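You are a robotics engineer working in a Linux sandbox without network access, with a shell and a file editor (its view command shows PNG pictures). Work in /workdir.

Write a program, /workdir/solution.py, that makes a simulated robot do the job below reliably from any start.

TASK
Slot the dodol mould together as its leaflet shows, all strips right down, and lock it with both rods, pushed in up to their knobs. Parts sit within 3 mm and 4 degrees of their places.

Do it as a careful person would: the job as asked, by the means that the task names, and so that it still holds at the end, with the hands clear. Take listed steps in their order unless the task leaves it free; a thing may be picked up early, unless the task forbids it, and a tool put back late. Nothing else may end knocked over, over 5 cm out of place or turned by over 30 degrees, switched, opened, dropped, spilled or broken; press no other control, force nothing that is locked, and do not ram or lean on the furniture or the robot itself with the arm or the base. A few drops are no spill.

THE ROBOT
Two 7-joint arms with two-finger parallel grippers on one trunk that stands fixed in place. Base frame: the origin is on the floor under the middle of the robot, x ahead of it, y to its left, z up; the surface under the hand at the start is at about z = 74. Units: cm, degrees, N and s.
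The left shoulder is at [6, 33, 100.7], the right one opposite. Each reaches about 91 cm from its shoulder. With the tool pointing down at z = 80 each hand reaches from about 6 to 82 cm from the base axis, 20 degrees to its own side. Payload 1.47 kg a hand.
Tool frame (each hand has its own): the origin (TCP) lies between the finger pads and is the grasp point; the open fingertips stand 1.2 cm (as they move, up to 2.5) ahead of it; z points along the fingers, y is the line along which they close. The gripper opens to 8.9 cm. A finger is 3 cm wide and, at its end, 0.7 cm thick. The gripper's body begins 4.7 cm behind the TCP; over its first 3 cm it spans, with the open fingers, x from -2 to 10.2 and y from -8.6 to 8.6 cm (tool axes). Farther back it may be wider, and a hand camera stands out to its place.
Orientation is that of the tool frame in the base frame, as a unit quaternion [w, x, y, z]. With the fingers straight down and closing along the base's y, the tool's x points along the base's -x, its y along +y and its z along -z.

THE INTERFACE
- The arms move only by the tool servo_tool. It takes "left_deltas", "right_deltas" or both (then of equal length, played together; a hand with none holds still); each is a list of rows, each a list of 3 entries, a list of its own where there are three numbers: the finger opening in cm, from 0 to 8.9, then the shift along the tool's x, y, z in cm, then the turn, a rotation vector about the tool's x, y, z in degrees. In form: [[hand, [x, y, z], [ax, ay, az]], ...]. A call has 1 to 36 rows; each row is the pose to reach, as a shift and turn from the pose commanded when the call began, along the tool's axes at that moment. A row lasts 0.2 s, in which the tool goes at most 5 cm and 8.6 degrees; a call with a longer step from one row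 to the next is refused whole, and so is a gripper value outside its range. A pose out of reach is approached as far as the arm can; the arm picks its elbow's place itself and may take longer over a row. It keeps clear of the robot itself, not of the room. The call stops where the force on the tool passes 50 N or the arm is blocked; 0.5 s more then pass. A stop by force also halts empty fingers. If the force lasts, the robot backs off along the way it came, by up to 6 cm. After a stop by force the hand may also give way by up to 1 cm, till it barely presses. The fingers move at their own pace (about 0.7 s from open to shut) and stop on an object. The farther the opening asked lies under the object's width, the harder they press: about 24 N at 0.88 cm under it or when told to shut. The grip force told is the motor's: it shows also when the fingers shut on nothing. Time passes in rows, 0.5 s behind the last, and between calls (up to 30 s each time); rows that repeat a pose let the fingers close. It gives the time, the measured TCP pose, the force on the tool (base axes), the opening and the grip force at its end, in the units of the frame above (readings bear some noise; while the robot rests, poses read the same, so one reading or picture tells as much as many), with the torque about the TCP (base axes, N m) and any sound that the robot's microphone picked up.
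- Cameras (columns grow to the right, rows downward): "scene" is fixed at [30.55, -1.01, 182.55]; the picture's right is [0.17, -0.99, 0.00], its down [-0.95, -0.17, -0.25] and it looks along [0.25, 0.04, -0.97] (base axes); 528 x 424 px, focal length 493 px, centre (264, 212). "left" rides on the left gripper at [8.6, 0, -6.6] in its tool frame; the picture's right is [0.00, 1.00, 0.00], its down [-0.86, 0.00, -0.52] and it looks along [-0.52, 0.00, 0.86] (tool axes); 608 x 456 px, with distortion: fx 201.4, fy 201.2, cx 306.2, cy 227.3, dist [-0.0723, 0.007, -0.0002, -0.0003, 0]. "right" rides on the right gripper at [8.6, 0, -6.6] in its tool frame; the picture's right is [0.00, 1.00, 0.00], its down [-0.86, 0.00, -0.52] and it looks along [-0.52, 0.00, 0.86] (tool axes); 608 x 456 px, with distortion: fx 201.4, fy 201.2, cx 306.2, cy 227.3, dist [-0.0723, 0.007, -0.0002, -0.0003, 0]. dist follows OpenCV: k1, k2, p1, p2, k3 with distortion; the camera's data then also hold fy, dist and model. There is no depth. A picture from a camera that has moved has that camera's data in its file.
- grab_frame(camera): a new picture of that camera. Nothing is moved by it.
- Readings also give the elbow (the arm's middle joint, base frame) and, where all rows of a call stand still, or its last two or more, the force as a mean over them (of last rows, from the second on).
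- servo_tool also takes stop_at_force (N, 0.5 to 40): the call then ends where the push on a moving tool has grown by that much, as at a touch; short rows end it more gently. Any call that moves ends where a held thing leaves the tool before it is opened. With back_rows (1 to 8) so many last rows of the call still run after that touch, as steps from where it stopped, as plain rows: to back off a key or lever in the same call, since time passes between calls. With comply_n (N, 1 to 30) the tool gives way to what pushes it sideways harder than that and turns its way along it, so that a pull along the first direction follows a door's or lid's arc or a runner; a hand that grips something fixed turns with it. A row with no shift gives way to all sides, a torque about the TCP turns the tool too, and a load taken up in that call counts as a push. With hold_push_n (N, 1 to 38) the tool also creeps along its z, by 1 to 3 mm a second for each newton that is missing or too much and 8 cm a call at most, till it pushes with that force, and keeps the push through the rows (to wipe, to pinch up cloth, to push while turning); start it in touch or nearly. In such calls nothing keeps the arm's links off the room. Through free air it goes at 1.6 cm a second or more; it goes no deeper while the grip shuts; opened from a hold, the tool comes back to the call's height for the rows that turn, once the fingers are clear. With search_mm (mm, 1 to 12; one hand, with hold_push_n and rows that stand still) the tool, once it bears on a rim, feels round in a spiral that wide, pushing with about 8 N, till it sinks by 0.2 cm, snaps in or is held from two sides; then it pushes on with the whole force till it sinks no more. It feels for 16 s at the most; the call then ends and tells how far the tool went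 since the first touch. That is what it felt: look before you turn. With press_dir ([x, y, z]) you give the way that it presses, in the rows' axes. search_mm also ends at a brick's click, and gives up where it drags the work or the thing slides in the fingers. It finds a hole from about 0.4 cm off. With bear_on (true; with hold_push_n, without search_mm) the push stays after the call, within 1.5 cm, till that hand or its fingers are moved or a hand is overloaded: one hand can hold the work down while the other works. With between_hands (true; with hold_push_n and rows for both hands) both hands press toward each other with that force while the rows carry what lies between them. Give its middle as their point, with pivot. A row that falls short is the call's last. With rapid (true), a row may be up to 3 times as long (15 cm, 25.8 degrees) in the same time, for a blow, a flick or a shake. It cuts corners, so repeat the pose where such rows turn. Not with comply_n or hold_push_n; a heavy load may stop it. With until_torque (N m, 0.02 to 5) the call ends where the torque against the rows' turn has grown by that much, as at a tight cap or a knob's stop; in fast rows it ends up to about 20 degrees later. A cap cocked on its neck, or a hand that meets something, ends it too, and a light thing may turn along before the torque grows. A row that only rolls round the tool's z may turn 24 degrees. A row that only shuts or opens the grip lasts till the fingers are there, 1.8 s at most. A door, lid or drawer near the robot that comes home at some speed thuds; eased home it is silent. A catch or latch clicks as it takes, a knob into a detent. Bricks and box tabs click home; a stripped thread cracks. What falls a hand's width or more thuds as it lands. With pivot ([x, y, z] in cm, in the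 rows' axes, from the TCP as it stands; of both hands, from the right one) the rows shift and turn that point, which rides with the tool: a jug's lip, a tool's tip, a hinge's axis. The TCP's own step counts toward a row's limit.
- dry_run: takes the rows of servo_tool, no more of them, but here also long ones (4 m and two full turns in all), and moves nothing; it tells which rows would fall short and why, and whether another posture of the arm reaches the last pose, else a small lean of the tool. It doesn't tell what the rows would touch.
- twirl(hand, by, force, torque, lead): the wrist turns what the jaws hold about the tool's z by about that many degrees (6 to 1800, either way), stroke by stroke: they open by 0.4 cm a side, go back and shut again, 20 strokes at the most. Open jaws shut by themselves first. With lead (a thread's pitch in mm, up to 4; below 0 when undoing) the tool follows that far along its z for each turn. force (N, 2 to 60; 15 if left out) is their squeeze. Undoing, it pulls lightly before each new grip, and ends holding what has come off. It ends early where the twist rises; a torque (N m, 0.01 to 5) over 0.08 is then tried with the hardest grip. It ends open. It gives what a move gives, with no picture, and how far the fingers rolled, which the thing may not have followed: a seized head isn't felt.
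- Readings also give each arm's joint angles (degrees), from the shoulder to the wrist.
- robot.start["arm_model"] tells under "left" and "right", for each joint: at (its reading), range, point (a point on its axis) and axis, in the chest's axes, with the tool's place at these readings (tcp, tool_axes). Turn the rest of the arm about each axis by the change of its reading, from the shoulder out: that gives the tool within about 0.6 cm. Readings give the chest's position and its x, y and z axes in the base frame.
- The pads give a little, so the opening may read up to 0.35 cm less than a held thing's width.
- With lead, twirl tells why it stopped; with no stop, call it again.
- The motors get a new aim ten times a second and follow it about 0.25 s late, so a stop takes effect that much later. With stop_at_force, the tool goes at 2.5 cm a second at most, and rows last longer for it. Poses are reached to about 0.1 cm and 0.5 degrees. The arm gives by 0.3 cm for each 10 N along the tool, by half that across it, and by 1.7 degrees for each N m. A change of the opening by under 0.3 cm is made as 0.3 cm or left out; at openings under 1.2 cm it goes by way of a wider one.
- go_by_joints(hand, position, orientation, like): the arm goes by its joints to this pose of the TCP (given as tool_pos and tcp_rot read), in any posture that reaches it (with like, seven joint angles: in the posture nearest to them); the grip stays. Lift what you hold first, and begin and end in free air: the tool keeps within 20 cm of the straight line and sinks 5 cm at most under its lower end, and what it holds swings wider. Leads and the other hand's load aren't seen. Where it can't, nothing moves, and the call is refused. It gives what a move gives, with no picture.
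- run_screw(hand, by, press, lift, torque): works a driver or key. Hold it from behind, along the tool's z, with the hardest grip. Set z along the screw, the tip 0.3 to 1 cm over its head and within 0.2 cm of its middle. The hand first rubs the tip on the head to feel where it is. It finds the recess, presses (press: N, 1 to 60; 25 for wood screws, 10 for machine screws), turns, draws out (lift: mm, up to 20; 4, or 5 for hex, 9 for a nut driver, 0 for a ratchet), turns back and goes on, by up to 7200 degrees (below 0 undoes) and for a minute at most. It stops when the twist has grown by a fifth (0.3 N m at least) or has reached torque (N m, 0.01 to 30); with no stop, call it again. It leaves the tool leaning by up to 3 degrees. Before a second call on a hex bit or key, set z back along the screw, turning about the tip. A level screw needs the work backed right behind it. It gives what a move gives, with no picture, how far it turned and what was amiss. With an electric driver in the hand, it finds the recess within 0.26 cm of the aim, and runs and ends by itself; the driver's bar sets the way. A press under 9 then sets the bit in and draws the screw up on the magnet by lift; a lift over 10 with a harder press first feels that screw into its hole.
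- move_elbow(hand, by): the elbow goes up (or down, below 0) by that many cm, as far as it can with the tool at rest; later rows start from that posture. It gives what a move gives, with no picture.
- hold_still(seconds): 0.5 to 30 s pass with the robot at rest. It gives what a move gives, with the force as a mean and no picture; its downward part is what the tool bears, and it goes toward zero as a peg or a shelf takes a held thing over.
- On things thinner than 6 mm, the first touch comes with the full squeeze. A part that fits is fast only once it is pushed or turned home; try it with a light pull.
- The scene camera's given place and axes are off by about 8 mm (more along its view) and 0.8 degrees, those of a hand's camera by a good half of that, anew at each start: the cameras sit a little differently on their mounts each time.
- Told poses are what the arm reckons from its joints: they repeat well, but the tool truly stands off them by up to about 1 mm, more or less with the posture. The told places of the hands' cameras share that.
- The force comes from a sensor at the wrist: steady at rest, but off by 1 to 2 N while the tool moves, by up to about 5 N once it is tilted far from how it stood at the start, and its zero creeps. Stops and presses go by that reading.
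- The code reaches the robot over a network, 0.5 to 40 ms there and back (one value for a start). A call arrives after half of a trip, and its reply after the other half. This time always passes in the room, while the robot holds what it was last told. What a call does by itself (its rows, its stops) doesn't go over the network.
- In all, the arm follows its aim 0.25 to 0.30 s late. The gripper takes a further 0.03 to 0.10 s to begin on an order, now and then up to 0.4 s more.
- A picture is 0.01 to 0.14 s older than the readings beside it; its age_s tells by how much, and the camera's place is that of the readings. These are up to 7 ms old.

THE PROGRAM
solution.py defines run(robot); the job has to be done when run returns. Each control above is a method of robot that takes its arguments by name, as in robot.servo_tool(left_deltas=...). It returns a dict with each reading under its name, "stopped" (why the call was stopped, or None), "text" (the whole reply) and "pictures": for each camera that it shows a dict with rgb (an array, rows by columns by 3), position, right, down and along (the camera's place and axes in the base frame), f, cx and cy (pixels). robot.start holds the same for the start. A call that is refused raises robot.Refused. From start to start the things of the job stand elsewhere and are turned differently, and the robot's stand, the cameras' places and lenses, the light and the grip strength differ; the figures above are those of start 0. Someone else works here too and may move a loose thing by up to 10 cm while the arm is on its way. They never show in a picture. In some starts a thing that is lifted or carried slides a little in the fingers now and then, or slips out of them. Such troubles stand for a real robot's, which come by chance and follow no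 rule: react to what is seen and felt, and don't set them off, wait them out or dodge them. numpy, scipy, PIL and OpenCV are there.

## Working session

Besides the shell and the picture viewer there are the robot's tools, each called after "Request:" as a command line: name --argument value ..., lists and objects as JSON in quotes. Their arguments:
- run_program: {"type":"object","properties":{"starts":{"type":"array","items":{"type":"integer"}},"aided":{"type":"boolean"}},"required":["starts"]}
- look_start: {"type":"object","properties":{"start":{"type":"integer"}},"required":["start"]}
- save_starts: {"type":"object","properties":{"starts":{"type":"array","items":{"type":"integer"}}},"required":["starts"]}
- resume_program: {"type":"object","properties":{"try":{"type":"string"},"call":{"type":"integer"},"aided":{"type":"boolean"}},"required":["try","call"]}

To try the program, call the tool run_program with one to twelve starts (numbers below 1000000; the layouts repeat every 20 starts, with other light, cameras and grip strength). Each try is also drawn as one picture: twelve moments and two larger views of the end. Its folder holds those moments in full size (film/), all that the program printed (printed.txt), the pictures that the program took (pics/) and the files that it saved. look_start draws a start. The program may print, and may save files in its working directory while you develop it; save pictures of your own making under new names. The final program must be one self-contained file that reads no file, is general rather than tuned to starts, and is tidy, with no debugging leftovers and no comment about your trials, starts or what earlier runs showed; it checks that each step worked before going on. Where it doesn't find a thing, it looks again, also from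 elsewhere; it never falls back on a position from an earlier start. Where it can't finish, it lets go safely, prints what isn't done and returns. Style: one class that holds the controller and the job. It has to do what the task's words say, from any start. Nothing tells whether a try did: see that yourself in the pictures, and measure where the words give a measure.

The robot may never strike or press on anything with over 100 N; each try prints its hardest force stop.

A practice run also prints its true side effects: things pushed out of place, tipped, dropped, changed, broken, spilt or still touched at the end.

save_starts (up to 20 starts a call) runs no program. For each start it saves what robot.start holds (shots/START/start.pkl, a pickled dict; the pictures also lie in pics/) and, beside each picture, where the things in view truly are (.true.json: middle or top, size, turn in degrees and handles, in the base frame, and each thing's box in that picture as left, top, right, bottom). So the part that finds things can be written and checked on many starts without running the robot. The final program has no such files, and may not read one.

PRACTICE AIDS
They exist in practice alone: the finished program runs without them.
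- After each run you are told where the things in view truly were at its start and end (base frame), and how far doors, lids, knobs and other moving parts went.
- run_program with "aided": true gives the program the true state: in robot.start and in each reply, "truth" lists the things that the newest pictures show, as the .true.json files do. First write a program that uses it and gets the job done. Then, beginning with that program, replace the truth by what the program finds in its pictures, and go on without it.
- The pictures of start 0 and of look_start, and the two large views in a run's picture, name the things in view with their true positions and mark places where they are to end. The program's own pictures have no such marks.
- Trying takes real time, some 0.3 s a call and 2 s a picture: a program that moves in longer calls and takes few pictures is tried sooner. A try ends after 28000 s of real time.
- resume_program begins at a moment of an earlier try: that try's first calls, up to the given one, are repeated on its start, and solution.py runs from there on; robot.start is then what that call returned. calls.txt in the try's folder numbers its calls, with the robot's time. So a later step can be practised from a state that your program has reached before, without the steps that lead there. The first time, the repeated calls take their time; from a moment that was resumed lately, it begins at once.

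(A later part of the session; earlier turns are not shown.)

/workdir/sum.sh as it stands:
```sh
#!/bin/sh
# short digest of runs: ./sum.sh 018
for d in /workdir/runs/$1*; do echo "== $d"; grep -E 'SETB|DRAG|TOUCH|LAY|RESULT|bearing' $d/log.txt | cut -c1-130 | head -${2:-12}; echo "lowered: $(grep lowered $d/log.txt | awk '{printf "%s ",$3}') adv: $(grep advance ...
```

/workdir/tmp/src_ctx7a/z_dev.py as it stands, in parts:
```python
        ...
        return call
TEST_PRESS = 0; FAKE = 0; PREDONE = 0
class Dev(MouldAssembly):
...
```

```bash
cd /workdir; cat src/c_plan.py; sed -i 's/^TEST_PRESS = 0; FAKE = 0;/TEST_PRESS = 1; FAKE = 6;/' src/z_dev.py; ./build.sh; grep -n "^TEST_PRESS" solution.py
```

```text
# ---------------------------------------------------------------- planning

def ways_to_grip(shape):
    """A hand's poses in a part's frame, each with its cost and the width that it spans.

    A strip is best taken at its middle. A rod is best taken nearer its tip, with the camera that
    way too, which leaves room for the other hand at the knob.
    """
    rod, ways = shape is LOCKING_ROD, []
    if rod:
        sides = [(roll, 0, 2 * ROD_RADIUS, (0.8, 0.5, 0.25)) for roll in range(0, 360, 20)]
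        spots = [3.5, 1.8, 0, -1.8, -3.5, 10, -10]
    else:
        sides = [(roll, STRIP_HEIGHT / 2, shape.width, (1.9, 1.4, 1.0, 0.7)) for roll in (0, 180)]
        sides += [(roll, shape.width / 2, STRIP_HEIGHT, (shape.width + 0.7, shape.width - 0.15)) for roll in (90, 270)]
        spots = [x for x in np.array([0, 1, -1, 2, -2, 3, -3, 4, -4]) * (LONG_WALL_AT + LONG_DIVIDER_AT) / 4
                 if abs(x) < shape.length / 2 - FINGER_HALF_WIDTH]
    for (roll, surface, width, depths), heading, lean in product(sides, (0, 180), (0, 12, 24, 36, 48, -15)):
        hand, rolled = pointing(heading, lean) @ shift(z=-FINGERTIP), turn(x=roll)
        ahead, sine = np.cos(np.radians(heading)), np.sin(np.radians(abs(lean)))
        for (rank, depth), x in product(enumerate(depths), spots):
            if lean == 0 or depth > FINGER_HALF_WIDTH * sine:
                tip = x + ahead * (depth + FINGER_HALF_WIDTH * sine) * np.tan(np.radians(lean)) / 2
                cost = abs(x - spots[0]) / 7 + rod * heading / 400 + abs(lean) / 50 + rank / 2
                ways.append((cost, width, rolled @ shift(tip, 0, surface - depth) @ hand))
        if rod and heading == 0 and 0 <= lean <= 36:
            tip = KNOB - ROD / 2 - 0.3 - FINGER_HALF_WIDTH * np.cos(np.radians(lean))
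            ways.append((2 + lean / 50, 2 * KNOB_RADIUS, rolled @ shift(tip, 0, -1.1) @ hand))
    costs, widths, grips = map(np.array, zip(*ways))
    return Record(costs=costs, widths=widths, grips=grips)


def fits(tool, width, slack, solids, margin=0.1):
    """Whether a hand in this pose, shut on a width or opened by some slack, touches none of the solids."""
    boxes = np.vstack([hand_boxes(width + slack), hand_boxes(width + 0.7)[:2]])
    return all(clearance(tool, boxes, *solid).min() > margin for solid in solids)


def seats():
    """Each part's shape and its pose on the base, in the leaflet's order."""
    middle = FLOOR + STRIP_HEIGHT / 2
    lengthways = [(LONG_WALL, LONG_WALL_AT), (LONG_WALL, -LONG_WALL_AT),
                  (LONG_DIVIDER, LONG_DIVIDER_AT), (LONG_DIVIDER, -LONG_DIVIDER_AT)]
    crossways = [(SHORT_WALL, SHORT_WALL_AT), (SHORT_WALL, -SHORT_WALL_AT), (SHORT_DIVIDER, SHORT_DIVIDER_AT),
                 (SHORT_DIVIDER, 0), (SHORT_DIVIDER, -SHORT_DIVIDER_AT)]
    places = [(shape, shift(x, 0, middle) @ turn(z=90)) for shape, x in lengthways]
    places += [(shape, shift(0, y, middle)) for shape, y in crossways]
    places += [(LOCKING_ROD, shift(x, ROD / 2 - KNOB - POST_OUTER, HOLE_HEIGHT) @ turn(z=90))
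               for x in (LONG_WALL_AT, -LONG_WALL_AT)]
    return [Record(shape=shape, seat=seat, pose=None, done=False) for shape, seat in places]


def racks_under(parts):
    """For each part that rests in a rack, its piece of that rack: the board and the two bars across it."""
    racks = []
    for part in parts:
        bed = part.pose[2, 3] - (ROD_RADIUS if part.shape is LOCKING_ROD else STRIP_HEIGHT / 2)
        if abs(bed - TABLE - RACK_BED) < 0.35 and abs(part.pose[2, 0]) < 0.03:
            end, bar, side = (11, 4.5, 3.3) if part.shape.length == SHORT else (15, 7, 2.3)
            boxes = [span((x - half, x + half), (-side, side), (0, height))
                     for x, half, height in ((0, end, 0.4), (-bar, 0.5, 2), (bar, 0.5, 2))]
            racks.append(Record(pose=on_table(part.pose), shape=Record(boxes=np.array(boxes))))
    return racks


def alike(shape):
    """The turns that leave a part looking the same."""
    if shape is LOCKING_ROD:
        return np.array([turn(x=angle) for angle in range(0, 360, 10)])
    return np.array([turn(), turn(z=180)])


def way_in(shape):
    """Where a part starts on its way into its seat, as a shift in the seat's frame."""
    return shift(x=KNOB - ROD - 1.5) if shape is LOCKING_ROD else shift(z=POST_TOP - FLOOR + 0.8)


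def ends(shape):
    return np.array([[-shape.length / 2, 0, 0], [shape.length / 2, 0, 0]])


def is_home(seat, off):
    """Whether a part whose ends lie so far off their places is right down, or a rod right in."""
    return off is not None and (-off[0, 0] if seat.shape is LOCKING_ROD else off[:, 2].max()) < HOME


def meeting_places(middle, aside):
    """Poses over the table in which a part may go from one hand to the other."""
    turns = np.array([turn(z=yaw) @ turn(x=roll) for yaw in range(0, 360, 15) for roll in range(0, 360, 15)])
    return np.concatenate([shift(min(middle[0], 62) + ahead, middle[1] / 2 + aside, 92) @ turns for ahead in (0, -6)])


def slides(part, obstacle, shortest, middle_x):
    """Ways to slide a part, first along and then across itself, each in small steps, the shortest first.

    They lead away from an obstacle or from what props the part up, and not to the table's front edge.
    """
    along, top = unit(part.pose[:3, 0] * [1, 1, 0]), part.pose[:3, np.abs(part.pose[2, :3]).argmax()]
    across, forward = np.cross(UP, along), middle_x - part.pose[0, 3]
    slope = 0 if part.shape is LOCKING_ROD else (top * np.sign(top[2]) - obstacle) @ across
    strokes, options = (0, 1, -1, 1.5, -1.5, 2.1, -2.1, 3, -3, 4, -4, 6, -6, 8, -8, 11, -11, 15, -15), []
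    for ahead, aside in product(strokes, strokes[:13]):
        end, length = ahead * along + aside * across, abs(ahead) + abs(aside)
        downhill = abs(slope) < 0.08 or aside * np.sign(slope) >= (2 if abs(ahead) < 6 else 0)
        if downhill and length >= shortest and forward - end[0] < max(18, forward + 0.5):
            run = np.linspace(0, length, int(2 * length) + 2)[1:, None]
            steps = np.clip(ahead, -run, run) * along + np.sign(aside) * np.maximum(run - abs(ahead), 0) * across
            options.append((length + abs(forward - end[0] - 4) / 10, steps))
    return [steps for _, steps in sorted(options, key=lambda option: option[0])]


def strain(hand, tools, later, steepest=50):
    """The cost of holding a hand in each of some poses, and then in others; endless where it cannot."""
    ease = np.minimum(comfort(hand, tools), comfort(hand, later))
    upright = -tools[..., 2, 2] > np.cos(np.radians(steepest))
    return np.where((ease > 0) & upright, 1 - ease + 2 * np.abs(tools[..., 2, 1]), np.inf)


def cheapest(costs):
    """The indices of the costs that are not endless, the lowest first."""
    return np.argsort(costs)[:np.isfinite(costs).sum()]


def cheapest_pairs(costs):
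    """The rows and columns of a table's costs that are not endless, the lowest first."""
    return zip(*np.unravel_index(cheapest(costs.ravel()), costs.shape))


def arm_balls(hand, tool):
    """The middles of balls that cover an arm from its gripper to its elbow."""
    arm = posture(hand, tool)
    return np.vstack([carry(tool, [[0, 0, -18], [0, 0, -WRIST_TO_TCP]]), np.linspace(arm.wrist, arm.elbow, 4)])


def arms_gap(hand, solids, other_solids):
    """The gap between the two arms. Their solids, as (pose, boxes), begin with the grippers."""
    balls, other_balls = arm_balls(hand, solids[0][0]), arm_balls(OTHER[hand], other_solids[0][0])
    return min(np.linalg.norm(balls[:, None] - other_balls, axis=2).min() - 2 * ARM_RADIUS,
               *(distance(balls, *solid) - ARM_RADIUS for solid in other_solids),
               *(distance(other_balls, *solid) - ARM_RADIUS for solid in solids),
               *(clearance(*mine, *theirs).min() for mine in solids for theirs in other_solids))


def glide(start, goal, stride=2.5):
    """Even steps on the straight way from one pose to another."""
    way = untwist(inv(start) @ goal)
    count = int(max(np.linalg.norm(way[:3]) / stride, np.linalg.norm(way[3:]) / 8)) + 1
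    return [start @ twist(way * share) for share in np.arange(1, count + 1) / count]


def through(poses):
    """The longest steps that the arm takes, from the first of some poses through all the others."""
    return [step for start, goal in zip(poses, poses[1:]) for step in glide(start, goal, 4.6)]


def sweep(hand, start, goal, bulge):
    """Steps from one pose to another, in which the wrist's angles change evenly and its way bulges."""
    arms = posture(hand, start), posture(hand, goal)
    first, last = (np.r_[arm.wrist, arm.bend, arm.swing, arm.roll] for arm in arms)
    count = int(np.abs((last - first) / [3.5, 3.5, 3.5, 6, 6, 7]).max() + np.linalg.norm(bulge)) + 1
    states = [first + share * (last - first) + 4 * share * (1 - share) * np.r_[bulge, 0, 0, 0]
              for share in np.arange(1, count) / count]
    return through([start] + [tool_pose(hand, state[:3], *state[3:]) for state in states] + [goal])
1942 solution.py
1920:TEST_PRESS = 1; FAKE = 6; PREDONE = 0; LOW = []
```

Request:
run_program --starts '[8,17]' --aided true

```text
start 8: the program ran to its end; ended at 1217 s after 589 calls; force stops 0; side effects: none; picture: runs/040_start8/film.png
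truly, at the start (base frame, cm): mould base middle [68.5, -1.9, 77.5], turned -86.0 degrees; long divider middle [68.6, 38.7, 76.9], turned 4.0 degrees; long mould wall middle [68.9, 34.2, 76.9], turned 4.0 degrees; long mould wall middle [69.1, 29.7, 76.9], turned 4.0 degrees; long divider middle [69.4, 25.8, 76.9], turned 4.0 degrees; short divider middle [67.9, -23.6, 76.9], turned 0.0 degrees; short mould wall middle [61.5, -48.4, 75.7], turned -25.0 degrees; short divider middle [67.9, -32.8, 76.9], turned 0.0 degrees; short mould wall middle [67.8, -37.4, 76.9], turned 0.0 degrees; short divider middle [67.8, -42.0, 76.9], turned 0.0 degrees; locking rod middle [69.7, 21.5, 75.6], turned -176.0 degrees; locking rod middle [69.9, 17.8, 75.6], turned -176.0 degrees; mould strip board middle [67.9, -32.8, 75.1], turned -90.0 degrees; mould rod board middle [69.2, 28.2, 75.1], turned -86.0 degrees
truly, at the end (base frame, cm): mould base middle [68.5, -1.9, 77.5], turned -86.0 degrees; long divider middle [66.3, -2.1, 77.5], turned -86.0 degrees; long mould wall middle [61.6, -2.5, 77.5], turned -86.0 degrees; long mould wall middle [75.6, -1.4, 77.5], turned -86.0 degrees; long divider middle [70.8, -1.7, 77.5], turned -86.0 degrees; short divider middle [68.3, 2.6, 77.5], turned 4.0 degrees; short mould wall middle [69.2, -11.1, 77.5], turned 4.0 degrees; short divider middle [68.5, -1.9, 77.5], turned 4.0 degrees; short mould wall middle [67.9, 7.3, 77.5], turned 4.0 degrees; short divider middle [68.9, -6.4, 77.5], turned -176.0 degrees; locking rod middle [75.7, -2.5, 79.6], turned -86.0 degrees; locking rod middle [61.7, -3.6, 79.6], turned -86.0 degrees; mould strip board middle [67.9, -32.8, 75.1], turned -90.0 degrees; mould rod board middle [69.2,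 28.7, 75.1], turned -87.0 degrees; stirrer pan middle [88.0, -61.5, 77.6], turned -90.0 degrees; blue syrup pan middle [89.0, 58.0, 77.7], turned 0.0 degrees
Setback: a long wall slipped out of the fingers
Setback: a short wall slipped out of the fingers
Setback: a short wall had to be drawn into the open
Setback: a short divider slipped out of the fingers
The mould is slotted together and locked.

start 17: the program ran to its end; ended at 856 s after 454 calls; force stops 0; side effects: none; picture: runs/040_start17/film.png
truly, at the start (base frame, cm): mould base middle [68.7, 8.1, 77.5], turned -85.0 degrees; long divider middle [69.0, 47.9, 76.9], turned 0.0 degrees; long mould wall middle [69.0, 43.4, 76.9], turned 0.0 degrees; long mould wall middle [69.0, 38.9, 76.9], turned 0.0 degrees; long divider middle [69.0, 34.9, 76.9], turned 0.0 degrees; short divider middle [67.6, -13.2, 76.9], turned 1.0 degrees; short mould wall middle [67.7, -17.8, 76.9], turned 1.0 degrees; short divider middle [67.7, -22.4, 76.9], turned 1.0 degrees; short mould wall middle [67.8, -27.0, 76.9], turned 1.0 degrees; short divider middle [67.8, -31.6, 76.9], turned 1.0 degrees; locking rod middle [69.1, 30.6, 75.6], turned -180.0 degrees; locking rod middle [69.1, 26.9, 75.6], turned -180.0 degrees; mould strip board middle [67.7, -22.4, 75.1], turned -89.0 degrees
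truly, at the end (base frame, cm): mould base middle [68.6, 8.1, 77.5], turned -85.0 degrees; long divider middle [66.4, 8.0, 77.5], turned -85.0 degrees; long mould wall middle [75.7, 8.8, 77.5], turned -85.0 degrees; long mould wall middle [61.7, 7.5, 77.5], turned -85.0 degrees; long divider middle [70.9, 8.4, 77.5], turned -85.0 degrees; short divider middle [68.3, 12.6, 77.5], turned 5.0 degrees; short mould wall middle [67.8, 17.4, 77.5], turned 5.0 degrees; short divider middle [68.7, 8.2, 77.5], turned 5.0 degrees; short mould wall middle [69.5, -1.0, 77.5], turned 5.0 degrees; short divider middle [69.1, 3.7, 77.5], turned 5.0 degrees; locking rod middle [75.7, 7.6, 79.6], turned -85.0 degrees; locking rod middle [61.7, 6.4, 79.6], turned -85.0 degrees; mould rod board middle [69.1, 37.4, 75.1], turned -90.0 degrees; mould strip board middle [67.7, -22.4, 75.1], turned -89.0 degrees; stirrer pan middle [88.0, -51.5, 77.6], turned -90.0 degrees
The mould is slotted together and locked.
```

```bash
cd /workdir; ./sum.sh 040 30; grep -E 'FAKED|SHORTENED|misfit' runs/040*/log.txt | cut -c1-150 | grep -A4 -E 'FAKED|SHORT' | head -60; cat kin.py | head -90
```

```text
== /workdir/runs/040_start17
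394.6 TOUCH left [ 70.47  12.78  86.81 178.46  -0.    23.49] 4.611771432346217
620.3 TOUCH right [  77.13  -12.57   81.41 -148.44  -85.7   -19.54] 3.286304270983944
783.4 TOUCH right [ 63.43 -13.04  81.44 127.28 127.28   0.  ] 3.4274486053544067
856.2 RESULT []
lowered: -0.07 -0.02 -0.01 0.02 1.47 1.49 0.02 0.02 0.03 0.06 0.03  adv: -0.01 0.94 0.01 0.90  856.2 cpu 81
== /workdir/runs/040_start8
165.4 SETBACK a long wall slipped out of the fingers
403.1 SETBACK a short wall slipped out of the fingers
441.4 TOUCH right [ 61.09 -47.88  82.34 178.46 -23.49  -0.  ] 4.198125413786948
475.1 DRAG short wall [ 61.09 -47.88  74.84] [-1.21 -3.07  0.  ] 0
478.6 SETBACK a short wall had to be drawn into the open
653.5 TOUCH left [ 70.9    3.04  86.76 178.46  -0.    23.49] 4.611771432346213
692.6 SETBACK a short divider slipped out of the fingers
983.4 TOUCH right [  77.17  -22.43   81.36 -119.27 -119.27  -15.7 ] 3.5054981247002495
1147.5 TOUCH right [ 63.1  -22.84  81.42 127.28 127.28   0.  ] 3.440010628174594
1217.1 RESULT []
lowered: 0.07 0.01 0.00 0.02 0.06 -0.00 0.01 0.04 0.06  adv: -0.02 0.88 -0.01 0.87  1217.1 cpu 207
runs/040_start17/log.txt:384.6 FAKED
runs/040_start17/log.txt:394.6    misfit 88 0.85 1.00 [0.05 0.02 0.07 0.05 0.04 0.02]
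runs/040_start17/log.txt:394.6 FAKED
runs/040_start17/log.txt:420.3    misfit 106 0.82 1.00 [ 0.01 -0.04  0.06  0.01 -0.04  0.03]
runs/040_start17/log.txt:451.3    misfit 90 0.83 0.98 [0.03 0.01 0.03 0.03 0.04 0.02]
runs/040_start17/log.txt:482.8    misfit 88 0.83 0.96 [0.06 0.03 0.06 0.06 0.07 0.04]
runs/040_start17/log.txt:600.9 SHORTENED
runs/040_start17/log.txt:606.3    misfit 118 0.73 0.97 [-0.69  0.03 -0.19 -0.69 -0.04 -0.04]
runs/040_start17/log.txt:620.3    misfit 148 0.81 0.99 [-0.6   0.1  -0.07 -0.6  -0.07 -0.04]
runs/040_start17/log.txt:644.3    misfit 144 0.80 0.99 [ 0.07  0.1  -0.06  0.07 -0.04 -0.04]
runs/040_start17/log.txt:766.2 SHORTENED
runs/040_start17/log.txt:771.8    misfit 132 0.67 0.92 [-0.24  0.07  0.01 -0.24 -0.03  0.01]
runs/040_start17/log.txt:783.4    misfit 142 0.76 0.90 [-0.42  0.06 -0.09 -0.42  0.07 -0.12]
runs/040_start17/log.txt:811.2    misfit 137 0.75 0.90 [ 0.11  0.03 -0.06  0.11  0.08 -0.15]
runs/040_start17/log.txt:844.8    misfit 216 0.70 0.92 [ 0.    0.03 -0.01  0.    0.02  0.01]
--
runs/040_start8/log.txt:649.6 FAKED
runs/040_start8/log.txt:653.5    misfit 87 0.84 0.97 [ 0.07  0.02  0.02  0.07 -0.03 -0.03]
runs/040_start8/log.txt:653.5 FAKED
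runs/040_start8/log.txt:678.2    misfit 89 0.85 0.99 [ 0.07  0.03 -0.01  0.07 -0.03 -0.03]
runs/040_start8/log.txt:730.0    misfit 258 0.17 0.04 [-0.04 -0.04 -0.53 -0.04 -0.04 -0.5 ]
runs/040_start8/log.txt:730.0    misfit 283 0.21 0.03 [-0.06  0.01 -0.17 -0.06  0.04  0.04]
runs/040_start8/log.txt:730.0    misfit 280 0.00 0.00 [ 0.23  0.08 -0.43  0.23  0.17 -0.33]
--
runs/040_start8/log.txt:954.9 SHORTENED
runs/040_start8/log.txt:960.1    misfit 123 0.81 0.97 [-0.48 -0.07 -0.13 -0.48 -0.03 -0.13]
runs/040_start8/log.txt:983.4    misfit 148 0.74 0.98 [-0.43 -0.05 -0.1  -0.43  0.03 -0.1 ]
runs/040_start8/log.txt:1008.0    misfit 146 0.73 0.98 [ 0.03 -0.06 -0.06  0.03 -0.12 -0.08]
runs/040_start8/log.txt:1131.0 SHORTENED
runs/040_start8/log.txt:1136.8    misfit 119 0.72 0.97 [-0.54 -0.01 -0.21 -0.54  0.1   0.13]
runs/040_start8/log.txt:1147.5    misfit 143 0.74 0.97 [-0.43  0.01 -0.13 -0.43  0.12 -0.12]
runs/040_start8/log.txt:1175.6    misfit 138 0.75 0.99 [ 0.08  0.01 -0.12  0.08  0.   -0.14]
runs/040_start8/log.txt:1204.1    misfit 215 0.66 0.88 [ 0.03 -0.02 -0.03  0.03 -0.    0.02]
# kinematic dry run of the whole job on the true layouts; args: starts (>=20: base displaced at random)
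import os
os.environ['OMP_NUM_THREADS']=os.environ['OPENBLAS_NUM_THREADS']='1'
from off import *
import json
exec(open('src/d_job.py').read())
keep=report=log
class Refused(Exception):pass
class Fake:
    Refused=Refused
    def __init__(s,S):
        s.start=S;s.T={h:toolof(S,h) for h in HANDS};s.gap=dict.fromkeys(HANDS,8.9);s.t=0;s.width=dict.fromkeys(HANDS,0);s.reach=0;s.calls=0
    def read(s):
        r={'stopped':None,'time_s':s.t};s.calls+=1
        for h in HANDS:
            r[h+'_tool_pos']=s.T[h][:3,3];r[h+'_tcp_rot']=np.roll(Rotation.from_matrix(s.T[h][:3,:3]).as_quat(),1);r[h+'_finger_gap']=s.gap[h]
            r[h+'_joint angles']=[0]*7;r[h+'_wrist_force']=r[h+'_wrist_torque']=0
        return r
    def servo_tool(s,**k):
        for h in HANDS:
            if h+'_deltas' in k:
                T0=prev=s.T[h];assert len(k[h+'_deltas'])<=36
                for g,a,b in k[h+'_deltas']:
                    T=T0@twist(np.r_[a,b]);d=untwist(inv(prev)@T);assert np.linalg.norm(d[:3])<=5 and np.linalg.norm(d[3:])<=8.6,d
                    prev=T;s.t+=.2;p=posture(h,T)
                    if p.reach>64.7 or p.bend<3 or abs(p.roll)>172 or p.reach<20: s.odd.add('%s %s%s%s'%(s.job.tag,'R%.0f'%p.reach if not 20<p.reach<64.7 else '','B' if p.bend<3 else '','roll' if abs(p.roll)>172 else ''))
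                s.T[h]=T;s.gap[h]=max(g,s.width[h]) if g==0 else g;s.t+=.5
        return s.read()
    def go_by_joints(s,hand,position,orientation,like):
        s.T[hand]=toolof({'a_tool_pos':position,'a_tcp_rot':orientation},'a');return s.read()
class J(MouldAssembly):
    tag=''
    def snap(s,h):return None
    def feel(s,hand,goal,force):
        r=super().feel(hand,goal,force)
        if force==5.5:
            d=(inv(s.base.pose)@s.tool(hand)@s.held[hand].place)[1,3]-(ROD/2-KNOB-POST_OUTER)
            if d>0: s.robot.T[hand]=shift(*-d*s.base.pose[:3,1])@s.robot.T[hand];s.reading=s.robot.read();s.aim[hand]=s.tool(hand)
        return r
    def relocate(s,p,v):pass
    def sight(s,h,v):pass
    def follow_base(s,v,t=()):pass
    def recover_base(s,v):pass
    def misfit(s,seat,v):return np.zeros((2,3))
    def find_base(s):
        s.base=Record(shape=BASE,pose=None);s.move_base(s.true_base);s.plate={1:1}
        middle=s.base.pose[:3,3];outline = carry(s.base.pose, list(product((-8, 8), (-12, 12), [4])))
        for hand in HANDS:
            outward = bearing(middle - SHOULDER[hand])
            for roll, lean, eye in ((-70, 15, (-3, 6, 24)), (0, 30, (-6, 0, 22)), (70, 15, (0, -3, 24))):
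                s.look(hand, outline, middle + np.multiply(eye, [1, SIDE[hand], 1]),pointing(outward + SIDE[hand] * roll, lean))
    def survey(s,step):
        for hand in HANDS: s.overlook(hand, ((8, 3), (22, -7), (35, 3), (49, -5)), step)
        if not step: s.loose=s.true_loose;s.move_base(s.later_base);s.racks=racks_under(s.first_loose or s.loose)
    def grip(s,hand,part,k,slack):
        w=part.shape.ways;s.robot.width[hand]=w.widths[k]
        s.out.append(('>' if slack==PASSING else ' ')+'%s(%.0f,%.0f)'%(hand[0].upper(),w.grips[k][0,3],np.degrees(np.arcsin(abs(w.grips[k][0,2])))))
        if slack==PASSING: s.out.append('[%.0f,%.0f]'%tuple(np.degrees(np.arccos(min(1,-s.aim[h][2,2]))) for h in (OTHER[hand],hand)))
        super().grip(hand,part,k,slack)
    def touch(s,part,spot,way,force,beyond,onward=((0,0,0),)):
        s.last=np.array(onward[-1])*[1,1,0];return super().touch(part,spot,way,force,beyond,onward)
    def drag(s,part,o=(0,0,0)):
        t0=time.time();bed=underside(part.pose,part.shape.boxes);B=s.base.pose
        try:super().drag(part,o)
        except Setback as e:
            if 'drawn' in str(e):
                m=s.last*(1-.3/np.linalg.norm(s.last));s.out.append(' DRAG%s %.0fs'%(m[:2].round(1),time.time()-t0));part.pose=levelled(shift(*m)@part.pose);part.pose=shift(z=max(bed,74)-underside(part.pose,part.shape.boxes))@part.pose
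            if 'pushed' in str(e): s.out.append(' PUSH %.0fs'%(time.time()-t0));s.move_base(B@shift(y=-3.8*np.sign(carry(inv(B),part.pose[:3,3])[1])))
            raise
    def draw_base(s):
        s.out.append(' DRAW');B=s.base.pose
        try:super().draw_base()
        except Setback as e:
            if 'drawn' in str(e): s.move_base(B@shift(-2.2))
            raise
    def install(s,seat):
        s.tag='s%d'%[x is seat for x in s.seats].index(True);super().install(seat)
        if os.environ.get('MORE'):
            s.inspect(seat);s.press(seat,np.array([[-.5,0,.3],[-.5,0,0]]))
def state(a):
    run,t=a.split(':');V=views(run);i=max(i for i,v in enumerate(V.L) if v['time']<=float(t)+.1)
    return int(run.split('start')[1])%20,V[min(i+1,len(V)-1)].things,V[8].things[0].pose,next(v.things[1:] for v in (V[k] for k in range(12,40)) if len(v.things)>1)
def synth(st):
    rng=np.random.default_rng(st);U=rng.uniform
    bx,by=U(47,71),U(-9,15);B=shift(bx,by,74)@turn(z=U(-9,9));th=[Record(shape=BASE,pose=B)]
    RB=shift(bx+U(-7,1.5),by+U(29.5,31.5),74)@turn(z=U(-5,5));SB=shift(bx+U(-5,1.5),by-U(29,31),74)@turn(z=U(-9,11))
    for y,s in zip((10.5,6,1.5,-2.5),rng.permutation(4)): th.append(Record(shape=(LONG_WALL,LONG_DIVIDER)[s%2],pose=RB@shift(0,y,2.9)))
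    for y in (-6.8,-10.5): th.append(Record(shape=LOCKING_ROD,pose=RB@shift(0,y,1.6)))
    for k,y in enumerate((9.2,4.6,0,-4.6,-9.2)): th.append(Record(shape=(SHORT_DIVIDER,SHORT_WALL)[k%2],pose=SB@shift(0,y,2.9)))
    boards=[(RB,np.array([span((-15,15),(-12.5,12.5),(0,2))])),(SB,np.array([span((-11,11),(-12.5,12.5),(0,2))])),(B,hull(BASE.boxes))]
```

```bash
cd /workdir; sed -i 's/^TEST_PRESS = 1; FAKE = 6;/TEST_PRESS = 0; FAKE = 0;/' src/z_dev.py; ./build.sh; grep -n "^TEST_PRESS\|^INJECT" solution.py; grep -n -B22 -A32 -m1 'lowered 1.47' runs/040_start17/log.txt | grep -v ' view ' | cut -c1-150
```

```text
1942 solution.py
1876:INJECT = 0
1920:TEST_PRESS = 0; FAKE = 0; PREDONE = 0; LOW = []
161-260.9 PICK short wall [ 67.67 -17.75  76.95] right [ -5.36   0.     3.28 176.07  -0.    37.42] 1.6
162-265.4   pic 47 right call 135
163-265.4    relocate short wall 36 0.82 0.99 [-0.05 -0.01 -0.01 -0.28  0.19 -0.16]
164-271.3   pic 48 right call 138
165-271.3    relocate short wall 72 0.77 0.99 [ 0.   -0.03  0.02 -0.03 -0.19  0.01]
166-271.3    grip miss [-0.01  0.06 -0.07  0.01  0.18 -0.17] False [ 62.29 -17.78  80.15]
167-273.6    shut 1.0 [-0.1, 0.6, 0.9] [-0.05, 0.01, -0.01]
168-274.8    lifted 1.0 [-0.2, 0.1, 0.1] [-0.4, 0.2, 0.8]
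169-288.5   pic 49 left call 146
170-288.5   pic 50 right call 147
171-288.5    base 477 0.64 [-0.02 -0.06  0.06  0.02  0.    0.12]
174-288.5    sight 112 0.70 0.97 [ 0.02 -0.02 -0.07 -0.86  0.27  0.14]
175-291.2   pic 51 left call 149
176-291.2   pic 52 right call 150
177-291.2    base 467 0.63 [-0.01  0.01  0.05 -0.01  0.01 -0.  ]
180-291.2    sight 99 0.68 0.97 [-0.03  0.    0.02 -0.5  -0.06 -0.01]
181-291.2    line up [-0.   -0.05 -0.01 -0.29  0.06 -0.09]
182-295.0    astray right [ 0.7  -0.03 -1.51  0.04 -0.13  0.14] stopped in row 12 (right hand): the force on the tool changed by as much as was asked;
183:295.0    lowered 1.47 [-0.1, 0.0, 0.3] [-0.05, 0.08, 0.01]
184-296.7   pic 53 left call 154
185-296.7   pic 54 right call 155
186-296.7    base 471 0.64 [-0.01  0.02  0.07 -0.02 -0.01  0.  ]
189-296.7    sight 98 0.68 0.97 [ 0.04 -0.01  0.03 -0.3   0.03 -0.02]
190-296.7    line up [ 0.   -0.05  0.08 -0.12  0.07 -0.12]
191-301.6    astray right [ 0.71  0.   -1.59  0.01 -0.04  0.14] stopped in row 13 (right hand): the force on the tool changed by as much as was asked;
192-301.6    lowered 1.49 [0.1, -0.4, 0.2] [-0.02, 0.1, 0.02]
193-302.6    astray right [-0.06 -0.03 -0.07  0.25  0.31 -0.52] None [0.2, 0.1, 0.2] 1.0
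194-303.4   pic 55 left call 160
195-303.4   pic 56 right call 161
196-303.4    base 466 0.64 [ 0.01 -0.02  0.08 -0.02 -0.   -0.03]
199-303.4    sight 98 0.71 0.97 [-0.01  0.02 -0.04  0.45  0.23  0.02]
200-303.4    line up [-0.06  0.06 -0.07  0.22  0.42 -0.09]
201-308.5    astray right [ 0.09 -0.05 -0.17 -0.15  0.04 -0.05] None [0.6, 0.1, 2.7] 1.0
202-308.5    lowered 0.02 [0.6, 0.1, 2.7] [0.01, -0.08, 0.0]
203-309.7    astray right [-0.12  0.03  0.2  -0.14 -0.    0.09] None [0.1, 0.0, 0.8] 1.79
204-312.2   pic 57 left call 167
205-312.2   pic 58 right call 168
206-312.2    base 561 0.63 [-0.01 -0.02  0.05  0.04  0.02  0.  ]
209-312.2    misfit 78 0.75 0.96 [ 0.    0.03 -0.    0.    0.05 -0.01]
210-312.2 PICK short wall [ 67.77 -26.99  76.86] right [ -4.64   0.     2.8  180.     0.     0.  ] 1.6
211-316.7   pic 59 right call 170
212-316.7    relocate short wall 36 0.81 1.00 [ 0.01  0.03  0.08 -0.24  0.17 -0.15]
213-321.9   pic 60 right call 173
214-321.9    relocate short wall 64 0.76 1.00 [ 0.05 -0.06 -0.04 -0.73  1.38  0.09]
215-321.9    grip miss [ 0.18  0.05 -0.15 -1.07 -1.19 -0.24] False [ 63.08 -26.96  79.68]
```

```bash
cd /workdir; grep -h 'lowered' runs/0[2-4]*/log.txt | awk '{print ($3>0.3)?"high":"ok"}' | sort | uniq -c; grep 'lowered' runs/0[2-4]*/log.txt | awk '$3>0.3 {print $1,$3}' | head -30; grep -h SETBACK runs/0[3-4]*/log.txt | cut -d' ' -f2- | sed 's/^ *[0-9.]* *//' | sort | uniq -c | sort -rn | head -30
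```

```text
     65 high
    351 ok
runs/022_start41/log.txt:134.7 1.62
runs/022_start44/log.txt:373.5 3.58
runs/022_start44/log.txt:385.7 3.47
runs/022_start44/log.txt:397.4 3.43
runs/022_start44/log.txt:481.7 1.33
runs/022_start51/log.txt:190.5 0.80
runs/022_start52/log.txt:373.1 1.36
runs/022_start54/log.txt:381.8 1.52
runs/022_start55/log.txt:396.7 1.10
runs/022_start56/log.txt:317.5 1.86
runs/022_start58/log.txt:391.2 0.57
runs/024_start41/log.txt:142.1 0.66
runs/024_start46/log.txt:151.1 1.58
runs/024_start46/log.txt:156.3 0.64
runs/025_start40/log.txt:694.6 1.11
runs/025_start40/log.txt:700.4 1.10
runs/025_start40/log.txt:708.4 1.01
runs/025_start40/log.txt:752.2 0.98
runs/025_start40/log.txt:759.1 0.97
runs/025_start40/log.txt:765.2 0.92
runs/025_start40/log.txt:883.7 0.92
runs/025_start40/log.txt:889.6 0.85
runs/025_start40/log.txt:897.5 0.79
runs/025_start40/log.txt:1024.6 0.71
runs/025_start40/log.txt:1029.7 0.70
runs/025_start40/log.txt:1035.6 0.62
runs/025_start40/log.txt:1155.9 0.61
runs/025_start40/log.txt:1161.9 0.52
runs/025_start47/log.txt:258.1 1.31
runs/025_start47/log.txt:265.7 1.88
     19 SETBACK no hand gets at the short divider
      9 SETBACK no long wall was found
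      8 SETBACK no short wall was found
      6 SETBACK the base was not found
      6 SETBACK a rod slipped out of the fingers
      5 SETBACK a short wall slipped out of the fingers
      5 SETBACK a short divider slipped out of the fingers
      5 SETBACK a long wall had to be drawn into the open
      4 SETBACK a short wall had to be drawn into the open
      4 SETBACK a short divider had to be drawn into the open
      3 SETBACK the left arm did not reach its pose
      3 SETBACK a rod had to be drawn into the open
      2 SETBACK the right hand was held up on its way
      2 SETBACK the fingers did not close on the rod
      2 SETBACK a short wall is not where it was
      2 SETBACK a long wall slipped out of the fingers
      2 SETBACK a long divider slipped out of the fingers
      1 SETBACK the rod does not go in
      1 SETBACK the base had to be pushed away from a short divider
      1 SETBACK no hand gets at the long divider
      1 SETBACK a long wall is not where it was
```

```bash
cd /workdir; sed -n 90,140p kin.py; time MORE=1 timeout 550 python3 kin.py 8 2>&1 | tail -20
```

```text
    boards=[(RB,np.array([span((-15,15),(-12.5,12.5),(0,2))])),(SB,np.array([span((-11,11),(-12.5,12.5),(0,2))])),(B,hull(BASE.boxes))]
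    for t in th:
        if t.shape in() or t.shape.colour=='brown' and rng.random()<.45:
            for _ in range(3000):
                flat=rng.random()<.5;c=t.pose[:2,3]+rng.uniform(-17,17,2)
                P=shift(*c,74.5 if flat else 75.7)@turn(z=rng.choice([0,90,180,270])+rng.normal()*15)@turn(x=90*flat)
                e=carry(P,ends(t.shape))
                if 0.05<min(clearance(P,hull(t.shape.boxes),*b)[0] for b in boards)<3 and e[:,0].min()>bx-20 and e[:,0].max()<bx+12 and gap_to(without(th,t),P,t.shape.boxes)>.3: t.pose=P;t.pose0=untwist(P).round();break
    return th
def one(st):
    given=first=None
    if isinstance(st,str): L,given,B0,first=state(st);st=L
    L=st%20
    S=pickle.load(open(f'shots/{L}/start.pkl','rb'));T={}
    for f in glob.glob(f'shots/{L}/pics/*.true.json'):
        d=json.load(open(f));d=d['things'] if isinstance(d,dict) else d
        for t in d:
            if t['name'] in NM:T[tuple(t['centre'])]=t
    th=[thing(t) for t in T.values()]
    if st>=1000: th=synth(st)
    R=Fake(S);j=R.job=J(R);j.first_loose=first;j.out=[];R.odd=set();B=[t for t in th if t.shape is BASE][0].pose
    if B[0,0]<0:B=B@turn(z=180)
    j.true_base=j.later_base=B;j.true_loose=[t for t in th if t.shape.colour]
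    if 20<=st<1000:
        rng=np.random.default_rng(st);j.later_base=shift(rng.uniform(-8,4) if st<100 else rng.uniform(3,8),rng.uniform(-4,4))@B@turn(z=rng.uniform(-10,10))
    if given:
        j.true_base=B0;j.later_base=B=given[0].pose;j.true_loose=[]
        for t in given[1:]:
            m=[s for s in j.seats if s.shape is t.shape and np.abs(B@s.seat-t.pose).max()<.01]
            if m:m[0].pose=t.pose;m[0].done=True
            else:j.true_loose.append(t)
    j.out.append('gap%.1f'%min(clearance(j.later_base,BASE.boxes,t.pose,t.shape.boxes).min() for t in j.true_loose))
    msgs=[]
    global print
    P=print;print=lambda *a:msgs.append(j.tag+' '+' '.join(map(str,a)));t0=time.time()
    try:j.run()
    finally:print=P
    return '%d %s %.0f cpu%.0f t%.0f calls%d n%d %s\n     %s %s'%(st,j.base.pose[:2,3].round(),bearing(j.base.pose[:,0]),time.time()-t0,R.t,R.calls,len(th),''.join(j.out)+(str([(t.shape.name,t.pose0) for t in th if hasattr(t,'pose0')]) if any('Not in' in m for m in msgs) else ''),[m for m in dict.fromkeys(msgs) if 'locked' not in m],sorted(R.odd)[:8])
if __name__=='__main__':
    from multiprocessing import Pool
    with Pool(os.cpu_count()) as p:
        for r in p.imap(one,[a if ':' in a else int(a) for a in sys.argv[1:]]):print(r,flush=True)
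8 [68. -2.] 4 cpu267 t813 calls327 n12 gap4.8 L(-5,24) L(0,0) L(-0,12) L(0,0) R(-5,0) R(0,0) R(-0,12) R(-0,12) R(-0,12) L(4,0)>R(-14,12)[0,12] L(0,0)>R(-15,36)[0,36]
     ['s1 Setback: the right hand has nowhere to look from'] []
real	4m28.194s
user	4m27.433s
sys	0m0.463s
```

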